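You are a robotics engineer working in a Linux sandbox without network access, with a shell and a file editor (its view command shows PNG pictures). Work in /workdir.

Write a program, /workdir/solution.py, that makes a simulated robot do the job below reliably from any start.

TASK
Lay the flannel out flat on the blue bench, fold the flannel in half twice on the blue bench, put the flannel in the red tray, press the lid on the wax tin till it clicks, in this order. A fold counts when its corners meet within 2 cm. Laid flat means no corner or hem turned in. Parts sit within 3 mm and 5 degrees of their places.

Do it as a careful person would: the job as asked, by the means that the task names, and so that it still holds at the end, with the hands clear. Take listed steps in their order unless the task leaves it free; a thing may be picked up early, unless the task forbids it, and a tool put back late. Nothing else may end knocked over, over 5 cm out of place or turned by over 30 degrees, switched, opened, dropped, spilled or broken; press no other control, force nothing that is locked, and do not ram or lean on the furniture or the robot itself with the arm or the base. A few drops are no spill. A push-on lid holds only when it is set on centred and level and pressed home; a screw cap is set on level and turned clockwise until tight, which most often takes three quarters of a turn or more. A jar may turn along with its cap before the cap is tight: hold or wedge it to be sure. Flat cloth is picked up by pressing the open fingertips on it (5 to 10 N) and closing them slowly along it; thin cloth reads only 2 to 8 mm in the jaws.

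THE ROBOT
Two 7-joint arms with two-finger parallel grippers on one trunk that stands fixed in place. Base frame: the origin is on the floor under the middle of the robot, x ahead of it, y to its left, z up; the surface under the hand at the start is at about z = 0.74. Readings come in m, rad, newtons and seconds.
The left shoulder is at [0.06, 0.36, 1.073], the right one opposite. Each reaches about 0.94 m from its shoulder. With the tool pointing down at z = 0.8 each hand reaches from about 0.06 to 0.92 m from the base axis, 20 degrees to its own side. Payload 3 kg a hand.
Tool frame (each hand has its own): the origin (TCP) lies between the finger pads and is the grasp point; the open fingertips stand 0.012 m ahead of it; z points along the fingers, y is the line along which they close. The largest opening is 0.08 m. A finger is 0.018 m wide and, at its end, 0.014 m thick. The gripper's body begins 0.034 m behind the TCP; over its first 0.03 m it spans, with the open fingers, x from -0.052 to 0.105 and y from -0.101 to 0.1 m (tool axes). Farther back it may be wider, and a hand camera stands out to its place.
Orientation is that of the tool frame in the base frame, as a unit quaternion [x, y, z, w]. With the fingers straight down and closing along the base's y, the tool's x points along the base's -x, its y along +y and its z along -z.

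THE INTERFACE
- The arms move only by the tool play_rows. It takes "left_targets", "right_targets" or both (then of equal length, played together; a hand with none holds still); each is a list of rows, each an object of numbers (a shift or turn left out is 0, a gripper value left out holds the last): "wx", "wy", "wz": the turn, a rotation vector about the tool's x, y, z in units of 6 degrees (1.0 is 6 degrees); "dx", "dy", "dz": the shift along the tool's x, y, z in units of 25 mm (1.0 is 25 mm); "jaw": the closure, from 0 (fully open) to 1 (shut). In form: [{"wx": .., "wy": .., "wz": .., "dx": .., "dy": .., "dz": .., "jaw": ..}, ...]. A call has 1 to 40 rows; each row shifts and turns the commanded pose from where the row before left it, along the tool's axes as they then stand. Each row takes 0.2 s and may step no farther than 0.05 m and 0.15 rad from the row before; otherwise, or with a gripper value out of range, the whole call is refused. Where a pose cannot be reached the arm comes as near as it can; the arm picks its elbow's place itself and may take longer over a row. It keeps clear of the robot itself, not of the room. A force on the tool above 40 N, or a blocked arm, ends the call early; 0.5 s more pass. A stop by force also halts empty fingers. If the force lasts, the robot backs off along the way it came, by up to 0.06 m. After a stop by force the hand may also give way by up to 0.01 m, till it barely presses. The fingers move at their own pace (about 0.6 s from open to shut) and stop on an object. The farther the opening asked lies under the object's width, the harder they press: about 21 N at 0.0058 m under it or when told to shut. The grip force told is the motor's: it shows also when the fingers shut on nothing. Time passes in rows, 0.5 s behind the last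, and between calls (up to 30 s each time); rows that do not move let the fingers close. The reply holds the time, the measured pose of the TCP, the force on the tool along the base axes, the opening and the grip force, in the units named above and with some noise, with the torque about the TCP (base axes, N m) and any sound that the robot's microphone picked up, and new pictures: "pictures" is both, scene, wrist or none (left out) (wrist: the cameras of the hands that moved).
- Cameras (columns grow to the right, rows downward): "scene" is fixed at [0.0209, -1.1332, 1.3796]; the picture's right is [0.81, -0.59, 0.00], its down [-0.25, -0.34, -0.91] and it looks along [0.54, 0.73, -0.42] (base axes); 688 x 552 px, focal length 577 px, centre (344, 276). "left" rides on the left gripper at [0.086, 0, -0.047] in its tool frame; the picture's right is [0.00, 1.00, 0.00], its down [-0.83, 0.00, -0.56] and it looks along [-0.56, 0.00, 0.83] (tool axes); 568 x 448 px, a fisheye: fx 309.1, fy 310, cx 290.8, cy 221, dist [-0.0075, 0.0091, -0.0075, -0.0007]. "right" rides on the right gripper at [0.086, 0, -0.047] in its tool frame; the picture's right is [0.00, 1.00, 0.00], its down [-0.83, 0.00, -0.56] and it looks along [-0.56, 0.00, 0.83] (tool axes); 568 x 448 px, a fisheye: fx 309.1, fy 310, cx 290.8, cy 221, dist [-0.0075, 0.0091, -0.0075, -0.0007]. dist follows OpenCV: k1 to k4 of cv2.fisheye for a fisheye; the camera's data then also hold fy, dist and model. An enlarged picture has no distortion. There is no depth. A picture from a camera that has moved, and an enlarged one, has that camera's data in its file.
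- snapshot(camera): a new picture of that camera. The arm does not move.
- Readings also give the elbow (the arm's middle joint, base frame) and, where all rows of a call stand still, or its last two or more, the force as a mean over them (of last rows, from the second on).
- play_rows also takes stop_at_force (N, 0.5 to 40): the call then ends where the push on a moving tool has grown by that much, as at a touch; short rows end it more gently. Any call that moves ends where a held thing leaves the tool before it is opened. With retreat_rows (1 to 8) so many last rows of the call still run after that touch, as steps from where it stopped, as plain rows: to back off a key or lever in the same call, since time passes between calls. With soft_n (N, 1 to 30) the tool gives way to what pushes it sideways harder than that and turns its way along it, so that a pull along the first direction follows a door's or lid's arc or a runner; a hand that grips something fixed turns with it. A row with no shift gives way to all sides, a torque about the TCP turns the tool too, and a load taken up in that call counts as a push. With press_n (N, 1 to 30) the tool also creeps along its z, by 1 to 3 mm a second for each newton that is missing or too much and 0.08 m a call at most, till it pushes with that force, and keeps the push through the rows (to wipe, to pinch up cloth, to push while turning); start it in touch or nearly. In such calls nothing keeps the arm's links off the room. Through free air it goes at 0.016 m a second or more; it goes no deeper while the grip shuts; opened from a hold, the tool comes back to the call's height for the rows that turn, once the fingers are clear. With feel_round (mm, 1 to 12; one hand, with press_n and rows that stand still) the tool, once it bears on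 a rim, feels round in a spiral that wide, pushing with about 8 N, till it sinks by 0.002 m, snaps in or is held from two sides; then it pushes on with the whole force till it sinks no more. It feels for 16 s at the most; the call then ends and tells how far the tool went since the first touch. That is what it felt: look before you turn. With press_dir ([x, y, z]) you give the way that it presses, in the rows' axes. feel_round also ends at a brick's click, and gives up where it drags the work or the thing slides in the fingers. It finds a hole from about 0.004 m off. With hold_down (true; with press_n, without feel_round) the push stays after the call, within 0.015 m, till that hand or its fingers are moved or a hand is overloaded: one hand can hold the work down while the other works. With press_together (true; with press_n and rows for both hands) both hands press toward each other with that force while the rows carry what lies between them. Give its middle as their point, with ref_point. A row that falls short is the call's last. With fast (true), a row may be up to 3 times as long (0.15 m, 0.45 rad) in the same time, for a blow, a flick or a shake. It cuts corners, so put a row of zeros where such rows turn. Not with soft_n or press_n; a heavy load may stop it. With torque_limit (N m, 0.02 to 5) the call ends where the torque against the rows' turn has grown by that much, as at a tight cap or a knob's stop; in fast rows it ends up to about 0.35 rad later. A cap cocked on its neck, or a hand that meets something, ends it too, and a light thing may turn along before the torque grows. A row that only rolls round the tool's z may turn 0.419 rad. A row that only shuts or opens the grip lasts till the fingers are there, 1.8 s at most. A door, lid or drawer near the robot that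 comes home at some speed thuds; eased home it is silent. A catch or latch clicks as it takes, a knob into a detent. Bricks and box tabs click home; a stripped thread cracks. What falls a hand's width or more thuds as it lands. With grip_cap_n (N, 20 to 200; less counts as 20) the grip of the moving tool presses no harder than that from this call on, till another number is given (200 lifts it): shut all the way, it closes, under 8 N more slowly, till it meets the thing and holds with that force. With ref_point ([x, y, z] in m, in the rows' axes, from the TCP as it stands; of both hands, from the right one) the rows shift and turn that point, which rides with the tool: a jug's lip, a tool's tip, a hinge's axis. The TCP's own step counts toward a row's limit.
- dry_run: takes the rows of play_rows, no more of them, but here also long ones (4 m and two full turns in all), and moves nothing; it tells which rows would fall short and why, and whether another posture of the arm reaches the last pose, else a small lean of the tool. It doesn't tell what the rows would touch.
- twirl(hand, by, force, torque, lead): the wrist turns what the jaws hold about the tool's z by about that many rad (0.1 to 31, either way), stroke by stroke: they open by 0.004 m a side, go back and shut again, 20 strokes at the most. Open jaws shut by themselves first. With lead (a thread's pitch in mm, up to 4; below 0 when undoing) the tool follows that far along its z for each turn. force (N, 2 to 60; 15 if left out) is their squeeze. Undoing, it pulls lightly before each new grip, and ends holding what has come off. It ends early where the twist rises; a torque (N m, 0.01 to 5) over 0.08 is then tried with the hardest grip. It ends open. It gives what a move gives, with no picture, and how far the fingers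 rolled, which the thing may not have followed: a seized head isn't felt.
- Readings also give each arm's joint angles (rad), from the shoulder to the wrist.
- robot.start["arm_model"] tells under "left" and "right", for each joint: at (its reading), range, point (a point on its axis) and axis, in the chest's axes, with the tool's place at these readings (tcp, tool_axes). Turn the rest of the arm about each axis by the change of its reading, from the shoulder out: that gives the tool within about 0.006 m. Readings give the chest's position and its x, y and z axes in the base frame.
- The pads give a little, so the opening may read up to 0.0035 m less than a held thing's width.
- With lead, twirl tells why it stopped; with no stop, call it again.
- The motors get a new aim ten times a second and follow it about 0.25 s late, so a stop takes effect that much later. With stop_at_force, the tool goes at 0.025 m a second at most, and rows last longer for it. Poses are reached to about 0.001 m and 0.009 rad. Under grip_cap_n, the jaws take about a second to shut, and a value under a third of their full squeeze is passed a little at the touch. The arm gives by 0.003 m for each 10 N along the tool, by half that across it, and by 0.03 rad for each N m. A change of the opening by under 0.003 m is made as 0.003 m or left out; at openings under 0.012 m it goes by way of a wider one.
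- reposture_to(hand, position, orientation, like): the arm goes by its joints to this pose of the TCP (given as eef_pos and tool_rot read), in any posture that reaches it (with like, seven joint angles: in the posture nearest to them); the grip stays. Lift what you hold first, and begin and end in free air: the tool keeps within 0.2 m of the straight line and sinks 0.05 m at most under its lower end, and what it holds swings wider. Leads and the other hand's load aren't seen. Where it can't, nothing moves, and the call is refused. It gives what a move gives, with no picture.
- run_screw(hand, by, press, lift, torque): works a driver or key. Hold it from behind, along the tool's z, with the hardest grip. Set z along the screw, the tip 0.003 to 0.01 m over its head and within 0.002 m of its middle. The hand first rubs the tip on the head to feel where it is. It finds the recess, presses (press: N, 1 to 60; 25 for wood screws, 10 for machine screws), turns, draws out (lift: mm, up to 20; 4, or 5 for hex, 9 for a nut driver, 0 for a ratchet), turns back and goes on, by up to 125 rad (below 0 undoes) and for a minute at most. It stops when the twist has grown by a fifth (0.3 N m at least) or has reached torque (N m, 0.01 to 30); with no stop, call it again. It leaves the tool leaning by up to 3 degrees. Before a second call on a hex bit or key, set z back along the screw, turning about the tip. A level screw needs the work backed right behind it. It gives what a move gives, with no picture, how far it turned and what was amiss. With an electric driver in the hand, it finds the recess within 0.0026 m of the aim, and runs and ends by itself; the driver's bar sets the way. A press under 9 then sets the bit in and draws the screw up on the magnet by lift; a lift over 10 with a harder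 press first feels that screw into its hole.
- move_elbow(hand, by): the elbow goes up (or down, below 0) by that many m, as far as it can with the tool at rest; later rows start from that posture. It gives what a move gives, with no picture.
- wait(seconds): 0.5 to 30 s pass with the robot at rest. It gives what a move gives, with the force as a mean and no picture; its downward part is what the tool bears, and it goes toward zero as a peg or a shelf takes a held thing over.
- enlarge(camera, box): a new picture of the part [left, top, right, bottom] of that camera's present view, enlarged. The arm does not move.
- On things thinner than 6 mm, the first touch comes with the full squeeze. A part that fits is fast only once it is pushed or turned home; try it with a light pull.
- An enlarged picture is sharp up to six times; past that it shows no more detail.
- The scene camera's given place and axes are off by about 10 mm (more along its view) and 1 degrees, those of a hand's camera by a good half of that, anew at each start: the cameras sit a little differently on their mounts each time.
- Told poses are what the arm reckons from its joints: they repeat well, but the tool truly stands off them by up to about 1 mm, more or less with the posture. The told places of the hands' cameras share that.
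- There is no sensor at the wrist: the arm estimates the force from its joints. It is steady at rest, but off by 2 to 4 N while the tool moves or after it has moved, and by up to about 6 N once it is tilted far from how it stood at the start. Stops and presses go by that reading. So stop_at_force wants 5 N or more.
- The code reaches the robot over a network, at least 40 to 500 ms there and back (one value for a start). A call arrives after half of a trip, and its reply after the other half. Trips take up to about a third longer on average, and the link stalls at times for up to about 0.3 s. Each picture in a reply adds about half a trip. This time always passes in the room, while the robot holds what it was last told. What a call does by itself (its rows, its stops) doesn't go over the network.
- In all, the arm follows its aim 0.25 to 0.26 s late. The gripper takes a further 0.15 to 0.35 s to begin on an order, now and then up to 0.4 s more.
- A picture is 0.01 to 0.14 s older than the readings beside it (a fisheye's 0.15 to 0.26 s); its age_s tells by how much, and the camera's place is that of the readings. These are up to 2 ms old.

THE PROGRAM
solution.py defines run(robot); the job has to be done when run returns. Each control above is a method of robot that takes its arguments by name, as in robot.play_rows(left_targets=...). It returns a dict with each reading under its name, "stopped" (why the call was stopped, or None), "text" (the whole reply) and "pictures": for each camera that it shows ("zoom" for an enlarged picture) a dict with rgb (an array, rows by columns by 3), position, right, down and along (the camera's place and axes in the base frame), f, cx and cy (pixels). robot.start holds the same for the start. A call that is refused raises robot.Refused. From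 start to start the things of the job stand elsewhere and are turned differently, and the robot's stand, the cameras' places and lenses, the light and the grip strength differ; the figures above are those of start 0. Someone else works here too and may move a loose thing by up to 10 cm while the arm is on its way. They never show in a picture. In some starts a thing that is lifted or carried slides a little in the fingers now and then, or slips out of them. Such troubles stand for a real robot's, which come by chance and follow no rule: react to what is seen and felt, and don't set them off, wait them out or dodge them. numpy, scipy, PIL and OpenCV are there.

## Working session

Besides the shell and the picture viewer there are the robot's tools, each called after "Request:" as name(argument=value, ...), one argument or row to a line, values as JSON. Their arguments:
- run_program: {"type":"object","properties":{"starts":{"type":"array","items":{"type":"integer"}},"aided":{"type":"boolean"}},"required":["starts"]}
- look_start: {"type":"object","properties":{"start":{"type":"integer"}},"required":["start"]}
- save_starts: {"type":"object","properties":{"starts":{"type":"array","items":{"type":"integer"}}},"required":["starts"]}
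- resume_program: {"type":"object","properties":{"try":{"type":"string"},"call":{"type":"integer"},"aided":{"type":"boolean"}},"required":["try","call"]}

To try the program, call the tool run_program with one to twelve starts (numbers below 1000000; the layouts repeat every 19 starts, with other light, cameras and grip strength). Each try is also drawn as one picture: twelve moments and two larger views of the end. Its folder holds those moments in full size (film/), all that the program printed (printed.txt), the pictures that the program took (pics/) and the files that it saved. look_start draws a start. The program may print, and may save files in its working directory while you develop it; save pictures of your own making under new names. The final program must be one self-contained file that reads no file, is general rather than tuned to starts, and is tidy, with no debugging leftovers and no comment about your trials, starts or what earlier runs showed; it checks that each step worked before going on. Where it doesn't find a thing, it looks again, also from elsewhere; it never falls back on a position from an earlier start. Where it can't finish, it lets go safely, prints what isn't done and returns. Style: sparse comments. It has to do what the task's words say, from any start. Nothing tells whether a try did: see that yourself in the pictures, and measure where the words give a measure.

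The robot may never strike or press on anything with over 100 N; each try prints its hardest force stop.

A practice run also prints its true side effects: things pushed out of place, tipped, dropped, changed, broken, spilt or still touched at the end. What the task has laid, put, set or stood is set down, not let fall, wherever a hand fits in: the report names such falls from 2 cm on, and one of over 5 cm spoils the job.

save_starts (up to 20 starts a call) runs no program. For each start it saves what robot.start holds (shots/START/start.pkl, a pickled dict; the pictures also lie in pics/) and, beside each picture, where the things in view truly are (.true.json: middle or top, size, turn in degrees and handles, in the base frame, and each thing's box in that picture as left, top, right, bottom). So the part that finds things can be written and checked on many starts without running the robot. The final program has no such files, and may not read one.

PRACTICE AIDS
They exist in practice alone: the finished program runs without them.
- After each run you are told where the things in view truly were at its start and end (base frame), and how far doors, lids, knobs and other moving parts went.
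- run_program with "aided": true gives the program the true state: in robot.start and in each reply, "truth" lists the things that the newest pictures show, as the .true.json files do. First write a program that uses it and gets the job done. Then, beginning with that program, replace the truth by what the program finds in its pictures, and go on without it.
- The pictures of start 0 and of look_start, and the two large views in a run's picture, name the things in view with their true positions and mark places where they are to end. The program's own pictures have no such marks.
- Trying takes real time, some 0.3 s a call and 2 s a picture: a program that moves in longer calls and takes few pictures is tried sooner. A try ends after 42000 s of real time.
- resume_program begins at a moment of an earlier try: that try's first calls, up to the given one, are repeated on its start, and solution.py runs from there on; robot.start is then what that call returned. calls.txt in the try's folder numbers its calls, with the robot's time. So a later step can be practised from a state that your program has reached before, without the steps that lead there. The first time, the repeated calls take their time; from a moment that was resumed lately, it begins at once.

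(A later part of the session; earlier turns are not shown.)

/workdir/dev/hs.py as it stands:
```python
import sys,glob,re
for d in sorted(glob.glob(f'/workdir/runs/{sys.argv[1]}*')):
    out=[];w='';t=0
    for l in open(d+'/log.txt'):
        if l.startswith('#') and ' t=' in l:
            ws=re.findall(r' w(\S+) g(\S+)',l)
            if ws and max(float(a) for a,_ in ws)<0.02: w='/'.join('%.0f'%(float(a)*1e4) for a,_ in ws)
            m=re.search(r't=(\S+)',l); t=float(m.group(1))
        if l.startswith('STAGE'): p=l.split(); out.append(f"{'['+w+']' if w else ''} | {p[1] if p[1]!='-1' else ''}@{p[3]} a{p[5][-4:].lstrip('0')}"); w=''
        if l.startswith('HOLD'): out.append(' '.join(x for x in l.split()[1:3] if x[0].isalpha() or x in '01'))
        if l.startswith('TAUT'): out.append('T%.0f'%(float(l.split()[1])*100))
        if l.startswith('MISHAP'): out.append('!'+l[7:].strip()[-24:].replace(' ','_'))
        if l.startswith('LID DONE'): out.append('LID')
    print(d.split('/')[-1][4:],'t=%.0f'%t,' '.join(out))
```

Request:
run_program(
  starts=[58,59,60,61,63,66,69,70,71,73,74,75],
  aided=true,
)

```text
start 58: the program ran to its end; ended at 457 s after 216 calls; force stops 0; side effects: none; picture: runs/045_start58/film.png
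truly, at the start (base frame, m): flannel middle [0.579, -0.124, 0.76], its own corners [[0.592, -0.132, 0.741], [0.626, -0.227, 0.741], [0.56, -0.239, 0.741], [0.504, 0.028, 0.741]], 33% lying open; blue bench top [0.698, -0.2, 0.74], turned -90.0 degrees; red tray top [0.55, 0.23, 0.744], turned -90.0 degrees; wax tin middle [0.432, -0.412, 0.753], turned 103.0 degrees; wax tin lid middle [0.542, -0.353, 0.746], turned -97.0 degrees; red tray middle [0.55, 0.23, 0.755], turned -90.0 degrees
truly, at the end (base frame, m): flannel middle [0.591, -0.102, 0.749], its own corners [[0.58, 0.013, 0.741], [0.393, -0.07, 0.741], [0.522, -0.208, 0.764], [0.585, -0.079, 0.742]], 53% lying open; blue bench top [0.698, -0.2, 0.74], turned -90.0 degrees; red tray top [0.55, 0.23, 0.744], turned -90.0 degrees; wax tin middle [0.432, -0.412, 0.753], turned 103.0 degrees; wax tin lid middle [0.542, -0.353, 0.746], turned -97.0 degrees; red tray middle [0.55, 0.23, 0.755], turned -90.0 degrees
Stopped: out of practice time. Not done: laying the flannel flat, the first fold, the second fold, putting it in the tray, pressing the lid on.

start 59: the program ran to its end; ended at 461 s after 210 calls; force stops 0; side effects: none; picture: runs/045_start59/film.png
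truly, at the start (base frame, m): flannel middle [0.48, -0.119, 0.761], its own corners [[0.504, -0.107, 0.741], [0.604, -0.145, 0.741], [0.503, -0.225, 0.741], [0.367, -0.09, 0.741]], 30% lying open; blue bench top [0.648, -0.2, 0.74], turned -90.0 degrees; red tray top [0.5, 0.23, 0.744], turned -90.0 degrees; wax tin middle [0.388, -0.311, 0.753], turned 172.0 degrees; wax tin lid middle [0.512, -0.31, 0.746], turned -14.0 degrees; red tray middle [0.5, 0.23, 0.755], turned -90.0 degrees
truly, at the end (base frame, m): flannel middle [0.466, -0.091, 0.748], its own corners [[0.402, -0.172, 0.742], [0.439, -0.172, 0.741], [0.414, -0.17, 0.741], [0.41, -0.169, 0.742]], 20% lying open; blue bench top [0.648, -0.2, 0.74], turned -90.0 degrees; red tray top [0.5, 0.231, 0.744], turned -90.0 degrees; wax tin middle [0.388, -0.311, 0.753], turned 172.0 degrees; wax tin lid middle [0.512, -0.31, 0.746], turned -14.0 degrees; red tray middle [0.5, 0.231, 0.755], turned -90.0 degrees
Stopped: out of practice time. Not done: laying the flannel flat, the first fold, the second fold, putting it in the tray, pressing the lid on.

start 60: the program ran to its end; ended at 453 s after 221 calls; force stops 0; side effects: none; picture: runs/045_start60/film.png
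truly, at the start (base frame, m): flannel middle [0.6, -0.114, 0.759], its own corners [[0.605, -0.126, 0.743], [0.656, -0.209, 0.741], [0.565, -0.215, 0.741], [0.559, -0.031, 0.741]], 27% lying open; blue bench top [0.748, -0.25, 0.74], turned -90.0 degrees; red tray top [0.6, 0.18, 0.744], turned -90.0 degrees; wax tin middle [0.599, -0.466, 0.753], turned -139.0 degrees; wax tin lid middle [0.77, -0.459, 0.746], turned 63.0 degrees; red tray middle [0.6, 0.18, 0.755], turned -90.0 degrees
truly, at the end (base frame, m): flannel middle [0.597, -0.114, 0.747], its own corners [[0.691, -0.308, 0.741], [0.7, 0.023, 0.756], [0.469, 0.061, 0.753], [0.463, -0.247, 0.755]], 70% lying open; blue bench top [0.748, -0.25, 0.74], turned -90.0 degrees; red tray top [0.6, 0.18, 0.744], turned -90.0 degrees; wax tin middle [0.599, -0.466, 0.753], turned -139.0 degrees; wax tin lid middle [0.77, -0.459, 0.746], turned 63.0 degrees; red tray middle [0.6, 0.18, 0.755], turned -90.0 degrees
Stopped: out of practice time. Not done: laying the flannel flat, the first fold, the second fold, putting it in the tray, pressing the lid on.

start 61: the program ran to its end; ended at 486 s after 207 calls; force stops 0; side effects: none; picture: runs/045_start61/film.png
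truly, at the start (base frame, m): flannel middle [0.476, -0.074, 0.761], its own corners [[0.494, -0.081, 0.741], [0.528, -0.174, 0.741], [0.436, -0.155, 0.741], [0.43, 0.077, 0.741]], 29% lying open; blue bench top [0.598, -0.2, 0.74], turned -90.0 degrees; red tray top [0.45, 0.23, 0.744], turned -90.0 degrees; wax tin middle [0.423, -0.297, 0.753], turned 60.0 degrees; wax tin lid middle [0.408, -0.439, 0.746], turned 87.0 degrees; red tray middle [0.45, 0.23, 0.755], turned -90.0 degrees
truly, at the end (base frame, m): flannel middle [0.482, -0.072, 0.742], its own corners [[0.65, 0.077, 0.741], [0.628, -0.254, 0.746], [0.296, -0.216, 0.741], [0.345, 0.104, 0.757]], 95% lying open; blue bench top [0.598, -0.2, 0.74], turned -90.0 degrees; red tray top [0.45, 0.231, 0.744], turned -90.0 degrees; wax tin middle [0.423, -0.297, 0.753], turned 60.0 degrees; wax tin lid middle [0.408, -0.439, 0.746], turned 87.0 degrees; red tray middle [0.45, 0.231, 0.755], turned -90.0 degrees
Stopped: out of practice time. Not done: laying the flannel flat, the first fold, the second fold, putting it in the tray, pressing the lid on.

start 63: the program ran to its end; ended at 477 s after 215 calls; force stops 0; side effects: none; picture: runs/045_start63/film.png
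truly, at the start (base frame, m): flannel middle [0.628, -0.106, 0.76], its own corners [[0.645, -0.104, 0.741], [0.734, -0.163, 0.741], [0.63, -0.21, 0.741], [0.507, -0.005, 0.741]], 31% lying open; blue bench top [0.698, -0.2, 0.74], turned -90.0 degrees; red tray top [0.55, 0.23, 0.744], turned -90.0 degrees; wax tin middle [0.466, -0.47, 0.753], turned -142.0 degrees; wax tin lid middle [0.48, -0.277, 0.746], turned -146.0 degrees; red tray middle [0.55, 0.23, 0.755], turned -90.0 degrees
truly, at the end (base frame, m): flannel middle [0.468, -0.067, 0.747], its own corners [[0.396, 0.063, 0.741], [0.393, 0.062, 0.744], [0.394, -0.2, 0.747], [0.396, -0.196, 0.741]], 39% lying open; blue bench top [0.698, -0.2, 0.74], turned -90.0 degrees; red tray top [0.55, 0.23, 0.744], turned -90.0 degrees; wax tin middle [0.466, -0.47, 0.753], turned -142.0 degrees; wax tin lid middle [0.48, -0.277, 0.746], turned -146.0 degrees; red tray middle [0.55, 0.23, 0.755], turned -90.0 degrees
Stopped: out of practice time. Not done: laying the flannel flat, the first fold, the second fold, putting it in the tray, pressing the lid on.

start 66: the program ran to its end; ended at 492 s after 217 calls; force stops 1, the hardest at 40 N; side effects: none; picture: runs/045_start66/film.png
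truly, at the start (base frame, m): flannel middle [0.549, -0.141, 0.76], its own corners [[0.562, -0.15, 0.741], [0.617, -0.228, 0.741], [0.507, -0.247, 0.741], [0.524, -0.048, 0.741]], 26% lying open; blue bench top [0.697, -0.2, 0.74], turned -90.0 degrees; red tray top [0.55, 0.23, 0.744], turned -90.0 degrees; wax tin middle [0.66, -0.537, 0.753], turned -9.0 degrees; wax tin lid middle [0.49, -0.338, 0.746], turned 177.0 degrees; red tray middle [0.55, 0.23, 0.755], turned -90.0 degrees
truly, at the end (base frame, m): flannel middle [0.511, -0.075, 0.747], its own corners [[0.682, -0.143, 0.741], [0.465, -0.288, 0.741], [0.606, -0.018, 0.755], [0.541, 0.103, 0.76]], 54% lying open; blue bench top [0.697, -0.2, 0.74], turned -90.0 degrees; red tray top [0.55, 0.23, 0.744], turned -90.0 degrees; wax tin middle [0.66, -0.537, 0.753], turned -9.0 degrees; wax tin lid middle [0.49, -0.338, 0.746], turned 177.0 degrees; red tray middle [0.55, 0.23, 0.755], turned -90.0 degrees
Stopped: out of practice time. Not done: laying the flannel flat, the first fold, the second fold, putting it in the tray, pressing the lid on.

start 69: the program ran to its end; ended at 465 s after 215 calls; force stops 0; side effects: none; picture: runs/045_start69/film.png
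truly, at the start (base frame, m): flannel middle [0.57, -0.075, 0.76], its own corners [[0.592, -0.073, 0.742], [0.617, -0.178, 0.741], [0.541, -0.155, 0.741], [0.524, 0.058, 0.741]], 30% lying open; blue bench top [0.698, -0.2, 0.74], turned -90.0 degrees; red tray top [0.55, 0.23, 0.744], turned -90.0 degrees; wax tin middle [0.427, -0.401, 0.753], turned 91.0 degrees; wax tin lid middle [0.706, -0.279, 0.746], turned 51.0 degrees; red tray middle [0.55, 0.23, 0.755], turned -90.0 degrees
truly, at the end (base frame, m): flannel middle [0.619, -0.05, 0.751], its own corners [[0.653, 0.072, 0.748], [0.655, -0.202, 0.741], [0.609, 0.024, 0.75], [0.457, 0.05, 0.741]], 36% lying open; blue bench top [0.698, -0.2, 0.74], turned -90.0 degrees; red tray top [0.551, 0.233, 0.744], turned -89.0 degrees; wax tin middle [0.427, -0.401, 0.753], turned 91.0 degrees; wax tin lid middle [0.706, -0.28, 0.746], turned 51.0 degrees; red tray middle [0.551, 0.233, 0.755], turned -89.0 degrees
Stopped: out of practice time. Not done: laying the flannel flat, the first fold, the second fold, putting it in the tray, pressing the lid on.

start 70: the program ran to its end; ended at 98 s after 44 calls; force stops 0; side effects: bf flannel on the floor; picture: runs/045_start70/film.png
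truly, at the start (base frame, m): flannel middle [0.578, -0.204, 0.761], its own corners [[0.602, -0.215, 0.741], [0.683, -0.254, 0.741], [0.61, -0.3, 0.741], [0.438, -0.132, 0.741]], 33% lying open; blue bench top [0.748, -0.3, 0.74], turned -90.0 degrees; red tray top [0.6, 0.13, 0.744], turned -90.0 degrees; wax tin middle [0.632, -0.435, 0.753], turned 69.0 degrees; wax tin lid middle [0.747, -0.594, 0.746], turned -99.0 degrees; red tray middle [0.6, 0.13, 0.755], turned -90.0 degrees
truly, at the end (base frame, m): blue bench top [0.748, -0.3, 0.74], turned -90.0 degrees; red tray top [0.6, 0.13, 0.744], turned -90.0 degrees; wax tin middle [0.632, -0.435, 0.753], turned 69.0 degrees; wax tin lid middle [0.747, -0.594, 0.746], turned -99.0 degrees; red tray middle [0.6, 0.13, 0.755], turned -90.0 degrees
Stopped: the flannel is not to be seen whole. Not done: laying the flannel flat, the first fold, the second fold, putting it in the tray, pressing the lid on.

start 71: the program ran to its end; ended at 53 s after 22 calls; force stops 0; side effects: bf flannel on the floor; picture: runs/045_start71/film.png
truly, at the start (base frame, m): flannel middle [0.582, -0.121, 0.758], its own corners [[0.61, -0.129, 0.741], [0.657, -0.208, 0.744], [0.556, -0.22, 0.741], [0.519, -0.07, 0.741]], 24% lying open; blue bench top [0.747, -0.25, 0.74], turned -90.0 degrees; red tray top [0.6, 0.18, 0.744], turned -90.0 degrees; wax tin middle [0.615, -0.327, 0.753], turned 139.0 degrees; wax tin lid middle [0.532, -0.468, 0.746], turned 126.0 degrees; red tray middle [0.6, 0.18, 0.755], turned -90.0 degrees
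truly, at the end (base frame, m): flannel middle [0.371, -0.065, 0.017], its own corners [[0.366, -0.174, 0.001], [0.425, -0.085, 0.001], [0.437, -0.063, 0.001], [0.278, -0.056, 0.005]], 22% lying open; blue bench top [0.747, -0.25, 0.74], turned -90.0 degrees; red tray top [0.6, 0.18, 0.744], turned -90.0 degrees; wax tin middle [0.615, -0.327, 0.753], turned 139.0 degrees; wax tin lid middle [0.532, -0.468, 0.746], turned 126.0 degrees; red tray middle [0.6, 0.18, 0.755], turned -90.0 degrees
Stopped: the flannel is not to be seen whole. Not done: laying the flannel flat, the first fold, the second fold, putting it in the tray, pressing the lid on.

start 73: the program ran to its end; ended at 560 s after 325 calls; force stops 7, the hardest at 40 N; side effects: none; picture: runs/045_start73/film.png
truly, at the start (base frame, m): flannel middle [0.469, -0.176, 0.761], its own corners [[0.48, -0.16, 0.741], [0.59, -0.204, 0.741], [0.498, -0.27, 0.741], [0.3, -0.119, 0.741]], 33% lying open; blue bench top [0.648, -0.25, 0.74], turned -90.0 degrees; red tray top [0.5, 0.18, 0.744], turned -90.0 degrees; wax tin middle [0.443, -0.4, 0.753], turned 161.0 degrees; wax tin lid middle [0.553, -0.379, 0.746], turned -55.0 degrees; red tray middle [0.5, 0.18, 0.755], turned -90.0 degrees
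truly, at the end (base frame, m): flannel middle [0.468, -0.156, 0.742], its own corners [[0.324, 0.024, 0.741], [0.655, -0.013, 0.741], [0.608, -0.343, 0.743], [0.29, -0.303, 0.74]], 98% lying open; blue bench top [0.648, -0.25, 0.74], turned -90.0 degrees; red tray top [0.5, 0.18, 0.744], turned -90.0 degrees; wax tin middle [0.443, -0.4, 0.753], turned 161.0 degrees; wax tin lid middle [0.553, -0.379, 0.746], turned -55.0 degrees; red tray middle [0.5, 0.18, 0.755], turned -90.0 degrees
Stopped: out of practice time. Not done: laying the flannel flat, the first fold, the second fold, putting it in the tray, pressing the lid on.

start 74: the program ran to its end; ended at 456 s after 186 calls; force stops 0; side effects: none; picture: runs/045_start74/film.png
truly, at the start (base frame, m): flannel middle [0.447, -0.098, 0.76], its own corners [[0.473, -0.087, 0.741], [0.549, -0.155, 0.741], [0.458, -0.193, 0.741], [0.312, -0.019, 0.741]], 34% lying open; blue bench top [0.598, -0.15, 0.74], turned -90.0 degrees; red tray top [0.45, 0.28, 0.744], turned -90.0 degrees; wax tin middle [0.416, -0.295, 0.753], turned 72.0 degrees; wax tin lid middle [0.515, -0.375, 0.746], turned -102.0 degrees; red tray middle [0.45, 0.28, 0.755], turned -90.0 degrees
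truly, at the end (base frame, m): flannel middle [0.407, -0.057, 0.745], its own corners [[0.318, 0.066, 0.742], [0.318, 0.067, 0.741], [0.34, -0.202, 0.741], [0.345, -0.198, 0.743]], 41% lying open; blue bench top [0.598, -0.15, 0.74], turned -90.0 degrees; red tray top [0.45, 0.28, 0.744], turned -90.0 degrees; wax tin middle [0.416, -0.295, 0.753], turned 72.0 degrees; wax tin lid middle [0.515, -0.375, 0.746], turned -102.0 degrees; red tray middle [0.45, 0.28, 0.755], turned -90.0 degrees
Stopped: out of practice time. Not done: laying the flannel flat, the first fold, the second fold, putting it in the tray, pressing the lid on.

start 75: the program ran to its end; ended at 461 s after 196 calls; force stops 0; side effects: none; picture: runs/045_start75/film.png
truly, at the start (base frame, m): flannel middle [0.443, -0.053, 0.758], its own corners [[0.453, -0.06, 0.741], [0.526, -0.131, 0.741], [0.448, -0.165, 0.741], [0.34, 0.054, 0.741]], 33% lying open; blue bench top [0.597, -0.15, 0.74], turned -90.0 degrees; red tray top [0.45, 0.28, 0.744], turned -90.0 degrees; wax tin middle [0.374, -0.206, 0.753], turned 161.0 degrees; wax tin lid middle [0.389, -0.34, 0.746], turned 64.0 degrees; red tray middle [0.45, 0.28, 0.755], turned -90.0 degrees
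truly, at the end (base frame, m): flannel middle [0.421, 0.061, 0.759], its own corners [[0.411, 0.02, 0.749], [0.374, 0.079, 0.762], [0.372, -0.055, 0.757], [0.383, 0.006, 0.743]], 19% lying open; blue bench top [0.597, -0.15, 0.74], turned -90.0 degrees; red tray top [0.45, 0.281, 0.744], turned -90.0 degrees; wax tin middle [0.374, -0.206, 0.753], turned 161.0 degrees; wax tin lid middle [0.389, -0.34, 0.746], turned 64.0 degrees; red tray middle [0.45, 0.281, 0.755], turned -90.0 degrees
Stopped: out of practice time. Not done: laying the flannel flat, the first fold, the second fold, putting it in the tray, pressing the lid on.
```

```bash
cd /workdir; python3 dev/hs.py 045 | sed 's/ T[0-9]*//g; s/ \[[0-9]*\/[0-9]*\]//g; s/  */ /g; s/_has_/_/g' | cut -c1-520
```

```text
start58 t=457 | @5 a.33 rim | @20 a.40 hem | @39 a.87 whole | 0@59 a1.02 fold 0 !the_flannel_moved | 0@64 a1.01 fold 0 | 1@80 a.51 fold 1 !the_flannel_moved | 1@84 a.50 fold 1 !_layer_stayed_behind | @108 a.39 hem | 0@127 a1.00 fold 0 !the_flannel_moved | 0@131 a.99 fold 0 | 1@147 a.51 fold 1 !the_flannel_moved | 1@151 a.50 fold 1 | 2@178 a.26 stow | @198 a.27 rim | @215 a.52
start59 t=461 | @5 a.26 rim | @21 a.37 rim | @37 a.51 rim | @54 a.60 hem | 0@74 a.98 fold 0 | 1@93 a.50 fold 1 !_layer_stayed_behind | @115 a.41 hem | @137 a.93 whole | 0@157 a1.00 fold 0 | 1@176 a.50 fold 1 !_is_now_the_measured_one | @209 a.20
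start60 t=454 | @5 a.25 rim | @21 a.33 rim !the_flannel_moved | @24 a.33 rim !a_pinch_missed | @36 a.33 rim | @52 a.72 hem | @73 a.99 wipe | @83 a.92 hem | @103 a1.00 hem | @123 a.98 whole | 0@144 a1.03 fold 0 | 1@162 a.52 fold 1 !_layer_stayed_behind | @186 a.41 hem | @205 a.48 rim | @220 a.70
start61 t=486 | @5 a.27 rim !a_pinch_missed | @17 a.29 rim !a_pinch_missed | @27 a.30 rim | @42 a.41 hem | @62 a.56 whole !a_pinch_missed | @74 a.55 rim !and_lost_the_flannel | @89 a.31 rim !and_lost_the_flannel | @105 a.28 rim | @121 a.32 rim | @137 a.43 hem | @157 a.72 hem !a_pinch_missed | @168 a.74 hem | @187 a.99 whole | @206 a.97
start63 t=477 | @5 a.30 rim | @19 a.54 hem | @40 a.88 hem | @60 a.86 hem | @81 a.99 whole | 0@103 a1.01 fold 0 !a_pinch_missed | @116 a.95 whole | 0@138 a1.02 fold 0 | @155 a.51 hem | 0@175 a1.02 fold 0 | 1@193 a.52 fold 1 !_layer_stayed_behind | @214 a.39
start66 t=492 | @5 a.25 rim | @21 a.38 rim | @36 a.60 hem | 0@57 a1.02 fold 0 | 1@74 a.52 fold 1 !_layer_stayed_behind | @98 a.40 hem | @118 a.56 rim !a_pinch_missed | @130 a.53 rim !_is_now_the_measured_one | @146 a.26 rim | @162 a.44 hem | @181 a.47 rim | @197 a.43 hem | @216 a.55
start69 t=464 | @5 a.28 rim | @21 a.35 rim | @36 a.31 rim | @52 a.25 shake right | @63 a.21 rim !and_lost_the_flannel | @84 a.23 rim | @99 a.47 whole !a_pinch_missed | @109 a.48 shake left | @120 a.23 rim | @134 a.38 hem !a_pinch_missed | @145 a.37 rim | @162 a.30 rim !an_arm_fell_short | @182 a.23 rim | @199 a.26 rim | @214 a.34
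start70 t=98 | @5 a.31 rim | @27 a.23 shake left
start71 t=52 | @5 a.22 shake right
start73 t=560 | @5 a.30 rim !a_pinch_missed | @29 a.32 rim !a_pinch_missed | @43 a.31 rim | @62 a.56 whole | 0@80 a.99 whole | 0@111 a1.01 whole | 0@141 a1.02 whole | 0@170 a1.02 whole | 0@205 a.98 hem | 0@236 a1.02 whole | 0@262 a1.02 whole | 0@292 a1.03 whole | @324 a.98
start74 t=455 | @5 a.31 rim !an_arm_fell_short | @20 a.36 rim | @37 a.42 rim | @57 a.72 whole !a_pinch_missed | @70 a.70 rim | @87 a.83 hem | 0@106 a1.01 fold 0 | @125 a.51 whole | 0@146 a1.02 fold 0 | 1@164 a.51 fold 1 !_layer_stayed_behind | @185 a.40
start75 t=461 | @5 a.30 rim !an_arm_fell_short | @19 a.27 rim | @34 a.36 rim | @50 a.32 rim | @66 a.22 shake right !a_pinch_missed | @75 a.22 shake right | @87 a.25 hem | @108 a.36 shake right | @120 a.25 rim | @136 a.32 hem !an_arm_fell_short | @150 a.24 rim | @168 a.26 rim | @184 a.24 shake right | @195 a.17
```

```bash
cd /workdir; for s in 71 70; do echo == $s; grep -v "TEXT\|TRAY\|SHAPE\|RING" runs/045_start$s/log.txt | tail -n 24 | grep -v "pictures" | cut -c1-215 | sed 's/ F\[[^]]*\]//g; s/real=[0-9.]* //' | head -16; done
```

```text
== 71
#6 play_rows t=16.7 stop=None l:[  0.61     0.0961   0.8396 -89.919   -0.081 ] w0.0451 g0.1 r:[ 0.6095 -0.1834  0.8397 90.0809 -0.0809] w0.0451 g0.1 [-0.1  0.6  0.5  2.  -
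    TRUE [[0.61, -0.129, 0.741], [0.657, -0.208, 0.744], [0.556, -0.22, 0.741], [0.519, -0.07, 0.741]] 0.24 0.795
#7 play_rows t=18.1 stop=None l:[  0.6099   0.096    0.8399 -89.919   -0.0001] w0.0451 g0.0 r:[ 0.611  -0.1834  0.7668 90.1621  0.0812] w0.0451 g0.0
#8 play_rows t=19.3 stop=None l:[  0.6098   0.0959   0.84   -89.919   -0.0001] w0.0451 g0.1 r:[ 0.6104 -0.184   0.7553 90.0813  0.405 ] w0.0448 g0.2
#9 play_rows t=20.6 stop=None l:[  0.6099   0.096    0.8399 -89.919   -0.0001] w0.0451 g0.1 r:[ 0.6104 -0.1841  0.7556 90.1623  0.2432] w0.0451 g0.0
#10 play_rows t=24.7 stop=None l:[  0.6099   0.096    0.8399 -89.919   -0.0001] w0.0451 g0.1 r:[ 0.6102 -0.1839  0.7555 89.838  -0.0809] w0.0024 g20.7
#11 play_rows t=25.7 stop=None l:[  0.61     0.0959   0.8398 -89.919   -0.0001] w0.0451 g0.1 r:[ 0.6094 -0.1834  0.7778 90.      0.    ] w0.0024 g20.4
#12 play_rows t=27.2 stop=None l:[  0.6098   0.0979   0.9538 -90.3242  -0.0009] w0.0451 g0.0 r:[ 0.6088 -0.1828  0.9536 90.0003  0.081 ] w0.0024 g20.9
#13 play_rows t=30.6 stop=None l:[  0.3667   0.0398   1.1837 -90.      -0.1621] w0.0451 g0.1 r:[ 0.3663 -0.3001  1.1836 90.      0.    ] w0.0024 g20.7
#14 play_rows t=34.6 stop=None l:[  0.3654   0.2567   0.8412 -89.838   -1.7827] w0.0451 g0.0 r:[ 0.3653 -0.0829  0.7715 90.4862  0.0807] w0.0024 g20.2
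#15 play_rows t=35.9 stop=None l:[  0.3654   0.2568   0.8414 -89.838   -1.7827] w0.0451 g0.1 r:[ 0.3652 -0.0828  0.7718 90.4862 -0.0007] w0.0451 g0.0
#16 play_rows t=39.6 stop=None l:[  0.3998  -0.0502   1.0792 -90.1618  -0.4051] w0.0451 g0.0 r:[ 0.3998 -0.3492  1.0807 90.081  -0.081 ] w0.0451 g0.1 [-0.2 -0.1  1.   2
    TRUE [[0.366, -0.174, 0.001], [0.425, -0.085, 0.001], [0.437, -0.063, 0.001], [0.278, -0.056, 0.005]] 0.22 0.072
#17 play_rows t=41.2 stop=None l:[  0.3999  -0.0501   1.08   -90.1623   0.0814] w0.0451 g0.0 r:[ 0.4006 -0.3502  1.0797 90.0809 -0.0809] w0.0451 g0.1 [-0.2 -0.1  1.   2.1
    TRUE [[0.366, -0.174, 0.001], [0.425, -0.085, 0.001], [0.437, -0.063, 0.001], [0.278, -0.056, 0.005]] 0.22 0.072
#18 play_rows t=43.6 stop=None l:[  0.4      0.1003   1.0792 -90.1612   0.3237] w0.0451 g0.0 r:[ 0.4001 -0.1993  1.0795 89.838   0.0809] w0.0451 g0.0 [-0.1 -0.5  0.7  2.
== 70
#28 play_rows t=57.2 stop=None l:[   0.5119   -0.101     0.839  -149.8418   -0.0809] w0.0448 g0.0 r:[ 0.5113 -0.3803  0.8396 90.162   0.0809] w0.0451 g0.0 [ 0.4  0.6  0.
    TRUE [[0.527, -0.098, 0.751], [0.53, -0.109, 0.741], [0.56, -0.247, 0.741], [0.485, -0.219, 0.743]] 0.24 0.79
#29 play_rows t=58.5 stop=None l:[   0.5115   -0.1007    0.7667 -149.7307    0.0599] w0.0448 g0.1 r:[ 0.5111 -0.3804  0.8399 90.162   0.0809] w0.0451 g0.1
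#30 play_rows t=59.7 stop=None l:[   0.5123   -0.1013    0.7571 -149.9823    0.2213] w0.0448 g0.3 r:[ 0.5111 -0.3804  0.8399 90.162   0.0809] w0.0451 g0.0
#31 play_rows t=60.9 stop=None l:[   0.5122   -0.1012    0.7572 -149.9823    0.2213] w0.0448 g0.8 r:[ 0.5111 -0.3803  0.8399 90.162   0.0809] w0.0451 g0.1
#32 play_rows t=68.8 stop=None l:[   0.5123   -0.1007    0.7575 -150.2037    0.0813] w0.0022 g7.5 r:[ 0.5111 -0.3803  0.8399 90.162   0.0809] w0.0451 g0.0
#33 play_rows t=69.6 stop=None l:[   0.5108   -0.1009    0.7768 -150.2032    0.0224] w0.0019 g6.5 r:[ 0.5112 -0.3804  0.8398 90.162   0.0809] w0.0451 g0.1
#34 play_rows t=71.0 stop=None l:[   0.5118   -0.1002    0.9532 -149.8716   -0.0808] w0.0019 g6.7 r:[ 0.5115 -0.3807  0.9539 89.6758 -0.0813] w0.0451 g0.1
#35 play_rows t=75.4 stop=None l:[   0.3671   -0.3378    1.1861 -149.6617   29.308 ] w0.0019 g6.5 r:[ 0.367  -0.6799  1.1838 89.8379  0.1621] w0.0451 g0.1
#36 play_rows t=78.8 stop=None l:[   0.3677   -0.1228    0.7713 -149.8412    0.5025] w0.0019 g6.4 r:[ 0.3647 -0.4631  0.8404 89.6759 -2.1068] w0.0451 g0.0
#37 play_rows t=80.5 stop=None l:[   0.368    -0.1228    0.7714 -149.8412    0.5025] w0.0454 g0.0 r:[ 0.3648 -0.4632  0.8405 89.6774 -2.0256] w0.0451 g0.0
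#38 play_rows t=83.3 stop=None l:[  0.401   -0.0898   1.0802 -89.8372  -0.4865] w0.0454 g0.1 r:[ 0.3995 -0.389   1.0802 90.1619 -0.0807] w0.0451 g0.0 [ 0.4  0.1  0.6  2.
    TRUE [[0.348, -0.068, 0.03], [0.405, -0.149, 0.001], [0.294, -0.025, 0.004], [0.431, -0.26, 0.008]] 0.2 0.057
#39 play_rows t=84.9 stop=None l:[  0.4007  -0.0903   1.08   -89.838   -0.0809] w0.0454 g0.1 r:[ 0.4006 -0.3901  1.0798 89.8379  0.1621] w0.0451 g0.0 [ 0.4  0.1  0.6  2.
    TRUE [[0.348, -0.068, 0.03], [0.405, -0.149, 0.001], [0.294, -0.025, 0.004], [0.431, -0.26, 0.008]] 0.2 0.057
#40 play_rows t=87.8 stop=None l:[  0.401    0.0601   1.0801 -90.0812   0.1621] w0.0454 g0.0 r:[ 0.4003 -0.2408  1.0803 89.8379  0.0812] w0.0451 g0.1 [ 0.3 -0.3  0.4  2.4
```

```bash
cd /workdir; grep -H "^BENCH\|^CAL" runs/045_*/log.txt | cut -c10-75 | paste - - | cut -c1-150; grep -H "^FIRST\|^LAYERS\|^BARE" runs/045_*/log.txt | sed 's/runs.045_start//; s/.log.txt//' | tr '\n' ';'; echo; grep -h "MISHAP.*measured" -B1 runs/045_*/log.txt | cut -c1-330; cat dev/sh.py | head -20
```

```text
start58/log.txt:CAL 1262 953 array([ 0.0023, -0.0017,  0.0064, -0.	start58/log.txt:BENCH 0.36 (array([0.552, 0.23 ]), 0) [ 0.432 -0.4
start59/log.txt:CAL 1060 734 array([ 0.0001, -0.0037,  0.008 , -0.	start59/log.txt:BENCH 0.226 (array([0.498, 0.228]), 1) [ 0.39  -0.
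start60/log.txt:CAL 1327 768 array([ 0.0023,  0.001 , -0.0012, -0.	start60/log.txt:BENCH 0.406 (array([0.6  , 0.184]), 0) [ 0.6   -0.
start61/log.txt:CAL 1304 690 array([ 0.0002, -0.0004,  0.0042, -0.	start61/log.txt:BENCH 0.26 (array([0.454, 0.232]), 0) [ 0.422 -0.2
start63/log.txt:CAL 1303 766 array([ 0.002 , -0.0035,  0.0014,  0.	start63/log.txt:BENCH 0.356 (array([0.55 , 0.234]), 0) [ 0.466 -0.
start66/log.txt:CAL 1441 1152 array([ 0.0038,  0.0047, -0.0146,  0	start66/log.txt:BENCH 0.358 (array([0.552, 0.234]), 0) [ 0.662 -0.
start69/log.txt:CAL 1361 884 array([ 0.009 ,  0.0002,  0.0031, -0.	start69/log.txt:BENCH 0.358 (array([0.55 , 0.228]), 0) [ 0.426 -0.
start70/log.txt:CAL 1067 682 array([-0.0037, -0.0014, -0.0017, -0.	start70/log.txt:BENCH 0.226 (array([0.602, 0.132]), 0) [ 0.632 -0.
start71/log.txt:CAL 1138 761 array([ 0.0081,  0.0006,  0.0096, -0.	start71/log.txt:BENCH 0.226 (array([0.6  , 0.178]), 0) [ 0.614 -0.
start73/log.txt:CAL 1345 780 array([ 0.0043,  0.0015, -0.0016,  0.	start73/log.txt:BENCH 0.224 (array([0.5 , 0.18]), 0) [ 0.442 -0.4 
start74/log.txt:CAL 1292 836 array([-0.007 , -0.0032, -0.0054, -0.	start74/log.txt:BENCH 0.26 (array([0.45, 0.28]), 0) [ 0.418 -0.296
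start75/log.txt:CAL 1276 1097 array([-0.0087, -0.0031, -0.0074,  0	start75/log.txt:BENCH 0.26 (array([0.45 , 0.282]), 0) [ 0.374 -0.2
58:BARE 147;58:BARE 125;58:BARE 70;58:BARE 318;58:BARE 332;58:FIRST 0.003 0.0025;58:LAYERS left 0.003 0.0051 0.0025;58:BARE 243;58:BARE 307;58:BARE 89;58:BARE 329;58:FIRST 0.0041 0.0028;58:LAYERS left 0.0041 0.0041 0.0028;58:BARE 115;58:BARE 108;59:BARE 60;59:BARE 224;59:BARE 68;59:BARE 239;59:BARE 60;59:FIRST 0.0023 0.0025;59:LAYERS left 0.0023 0.0046 0.0025;59:BARE 150;59:BARE 280;59:BARE 51;59:FIRST 0.0036 0.0023;59:LAYERS left 0.0036 0.0044 0.0023;60:BARE 384;60:FIRST 0.0031 0.0025;60:LAYERS left 0.0031 0.005 0.0025;63:FIRST 0.0032 0.0026;63:LAYERS left 0.0032 0.005 0.0026;66:BARE 249;66:FIRST 0.003 0.0027;66:LAYERS left 0.003 0.0042 0.0027;66:BARE 75;66:BARE 66;74:FIRST 0.0032 0.0026;74:LAYERS left 0.0032 0.0049 0.0026;
#198 play_rows t=434.7 real=76.6 stop=stopped in row 21 (left hand): the arm was blocked (arm near the other arm); the commanded pose is now the measured one l:[  0.3592   0.0492   0.7668 -89.6022  -0.1126] F[-0.5, -1.0, -0.5] w0.0034 g22.4 r:[ 0.3583 -0.0974  0.7665 90.0126 -0.1615] F[-1.3, -0.2, -0.9] w0.0044 g21.9
MISHAP stopped in row 21 (left hand): the arm was blocked (arm near the other arm); the commanded pose is now the measured one
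--
#142 play_rows t=313.4 real=53.3 stop=stopped in row 16 (left hand): the force on the tool passed its limit at 40 N (the readings are from after the stop); the commanded pose is now the me l:[  0.6613   0.1011   0.7839 -84.       0.0767] F[2.1, -2.8, 1.8] w0.0023 g19.4 r:[ 0.6596 -0.2959  0.7796 96.1624 -0.4942] F[-1.2, 2.5, -0.
MISHAP stopped in row 16 (left hand): the force on the tool passed its limit at 40 N (the readings are from after the stop); the commanded pose is now the measured one
"""Short view of a log."""
import sys,re,glob
for d in sorted(glob.glob(f'/workdir/runs/{sys.argv[1]}*')):
    L=open(d+'/log.txt').read().splitlines()
    a,b=(int(x) for x in sys.argv[2:4]) if len(sys.argv)>3 else (0,1e9)
    n=0
    for l in L:
        m=re.match(r'#(\d+) (\S+) t=(\S+) real=(\S+) stop=(.*?) l:',l)
        if l.startswith('#'): n=int(l[1:].split()[0])
        if not a<=n<=b: continue
        if m:
            P=re.findall(r'([lr]):\[([^\]]*)\] F\[([^\]]*)\] w(\S+) g(\S+)',l)
            print('#%s t=%s'%(m[1],m[3]),*['%s %s Fz%s w%.1f g%.0f'%(h,' '.join('%.3f'%float(v) for v in p.split()[:3]),F.split(',')[2],float(w)*1e3,float(g)) for h,p,F,w,g in P],'' if m[5]=='None' else m[5][:95])
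        elif not l.startswith(('TRAY','SITE')): print(l[:170])
```

```bash
cd /workdir; python3 dev/f1.py 045 | cut -c1-200; python3 - <<'E'
import cv2,numpy as np
ims=[cv2.imread(f'runs/045_start{s}/pics/{n}.png') for s in (71,73) for n in ('001_right','002_right')]
cv2.imwrite('tmp/m.png',cv2.resize(np.vstack([np.hstack(ims[:2]),np.hstack(ims[2:])]),None,fx=.8,fy=.8))
E
```

```text
045_58 d4 flat off [1. 2. 0. 1.] z [1. 1. 1. 6.] stray 0.0033 blunt 0.0041  | [333. 329.] z [1. 1. 1. 6.] stray 0.0037 blunt 0.0046  the flannel has moved->0
045_58 d5 flat off [2. 3. 4. 2.] z [1. 1. 1. 6.] stray 0.0037 blunt 0.0046  | [10.  5.] [8. 3.] [8. 3.] z [1. 1. 3. 6.] stray 0.0040 blunt 0.0057  ->1
045_58 d9 flat off [ 1.  2.  4. 11.] z [1. 1. 1. 2.] stray 0.0048 blunt 0.0060  | [325. 328.] z [1. 1. 1. 2.] stray 0.0058 blunt 0.0078  the flannel has moved->0
045_58 d10 flat off [ 2.  3.  4. 10.] z [1. 1. 1. 2.] stray 0.0058 blunt 0.0078  | [26. 13.] [15.  7.] [16.  7.] z [1. 1. 3. 5.] stray 0.0069 blunt 0.0089  ->1
045_59 d5 flat off [4. 5. 4. 4.] z [ 2.  2.  2. 10.] stray 0.0043 blunt 0.0015  | [26. 24.] [5. 6.] [5. 6.] z [4. 5. 1. 1.] stray 0.0042 blunt 0.0045  ->1
045_59 d9 flat off [2. 1. 1. 5.] z [ 1.  2.  3. 15.] stray 0.0075 blunt 0.0076  | [40.  9.] [14.  6.] [9. 7.] z [2. 5. 1. 1.] stray 0.0048 blunt 0.0064  ->1
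045_60 d10 flat off [3. 5. 5. 4.] z [ 1.  1. 14.  6.] stray 0.0045 blunt 0.0063  | [ 4. 28.] [4. 9.] [4. 9.] z [6. 4. 1. 9.] stray 0.0038 blunt 0.0050  ->1
045_63 d6 flat off [3. 2. 2. 6.] z [8. 1. 7. 6.] stray 0.0049 blunt 0.0055  | [301. 325.] [301. 325.] z [5. 1. 7. 6.] stray 0.0038 blunt 0.0050  a pinch has missed->-1
045_63 d8 flat off [4. 2. 1. 3.] z [5. 1. 5. 6.] stray 0.0036 blunt 0.0043  | [50. 25.] [ 8. 12.] [ 8. 12.] z [1. 3. 8. 1.] stray 0.0086 blunt 0.0119  ->-1
045_63 d10 flat off [2. 4. 2. 1.] z [5. 1. 8. 6.] stray 0.0036 blunt 0.0038  | [ 7. 15.] [8. 9.] [8. 9.] z [1. 3. 7. 1.] stray 0.0036 blunt 0.0047  ->1
045_66 d4 flat off [2. 2. 3. 2.] z [ 2.  1. 11.  1.] stray 0.0040 blunt 0.0054  | [ 9. 19.] [ 8. 11.] [ 7. 11.] z [ 1.  1. 11.  1.] stray 0.0046 blunt 0.0067  ->1
045_74 d7 flat off [2. 2. 3. 4.] z [1. 1. 1. 1.] stray 0.0058 blunt 0.0075  | [39. 15.] [ 4. 15.] [ 4. 16.] z [2. 1. 1. 3.] stray 0.0106 blunt 0.0149  ->-1
045_74 d9 flat off [2. 2. 1. 3.] z [1. 1. 1. 1.] stray 0.0038 blunt 0.0050  | [15. 11.] [2. 6.] [2. 6.] z [2. 1. 1. 3.] stray 0.0031 blunt 0.0047  ->1
```

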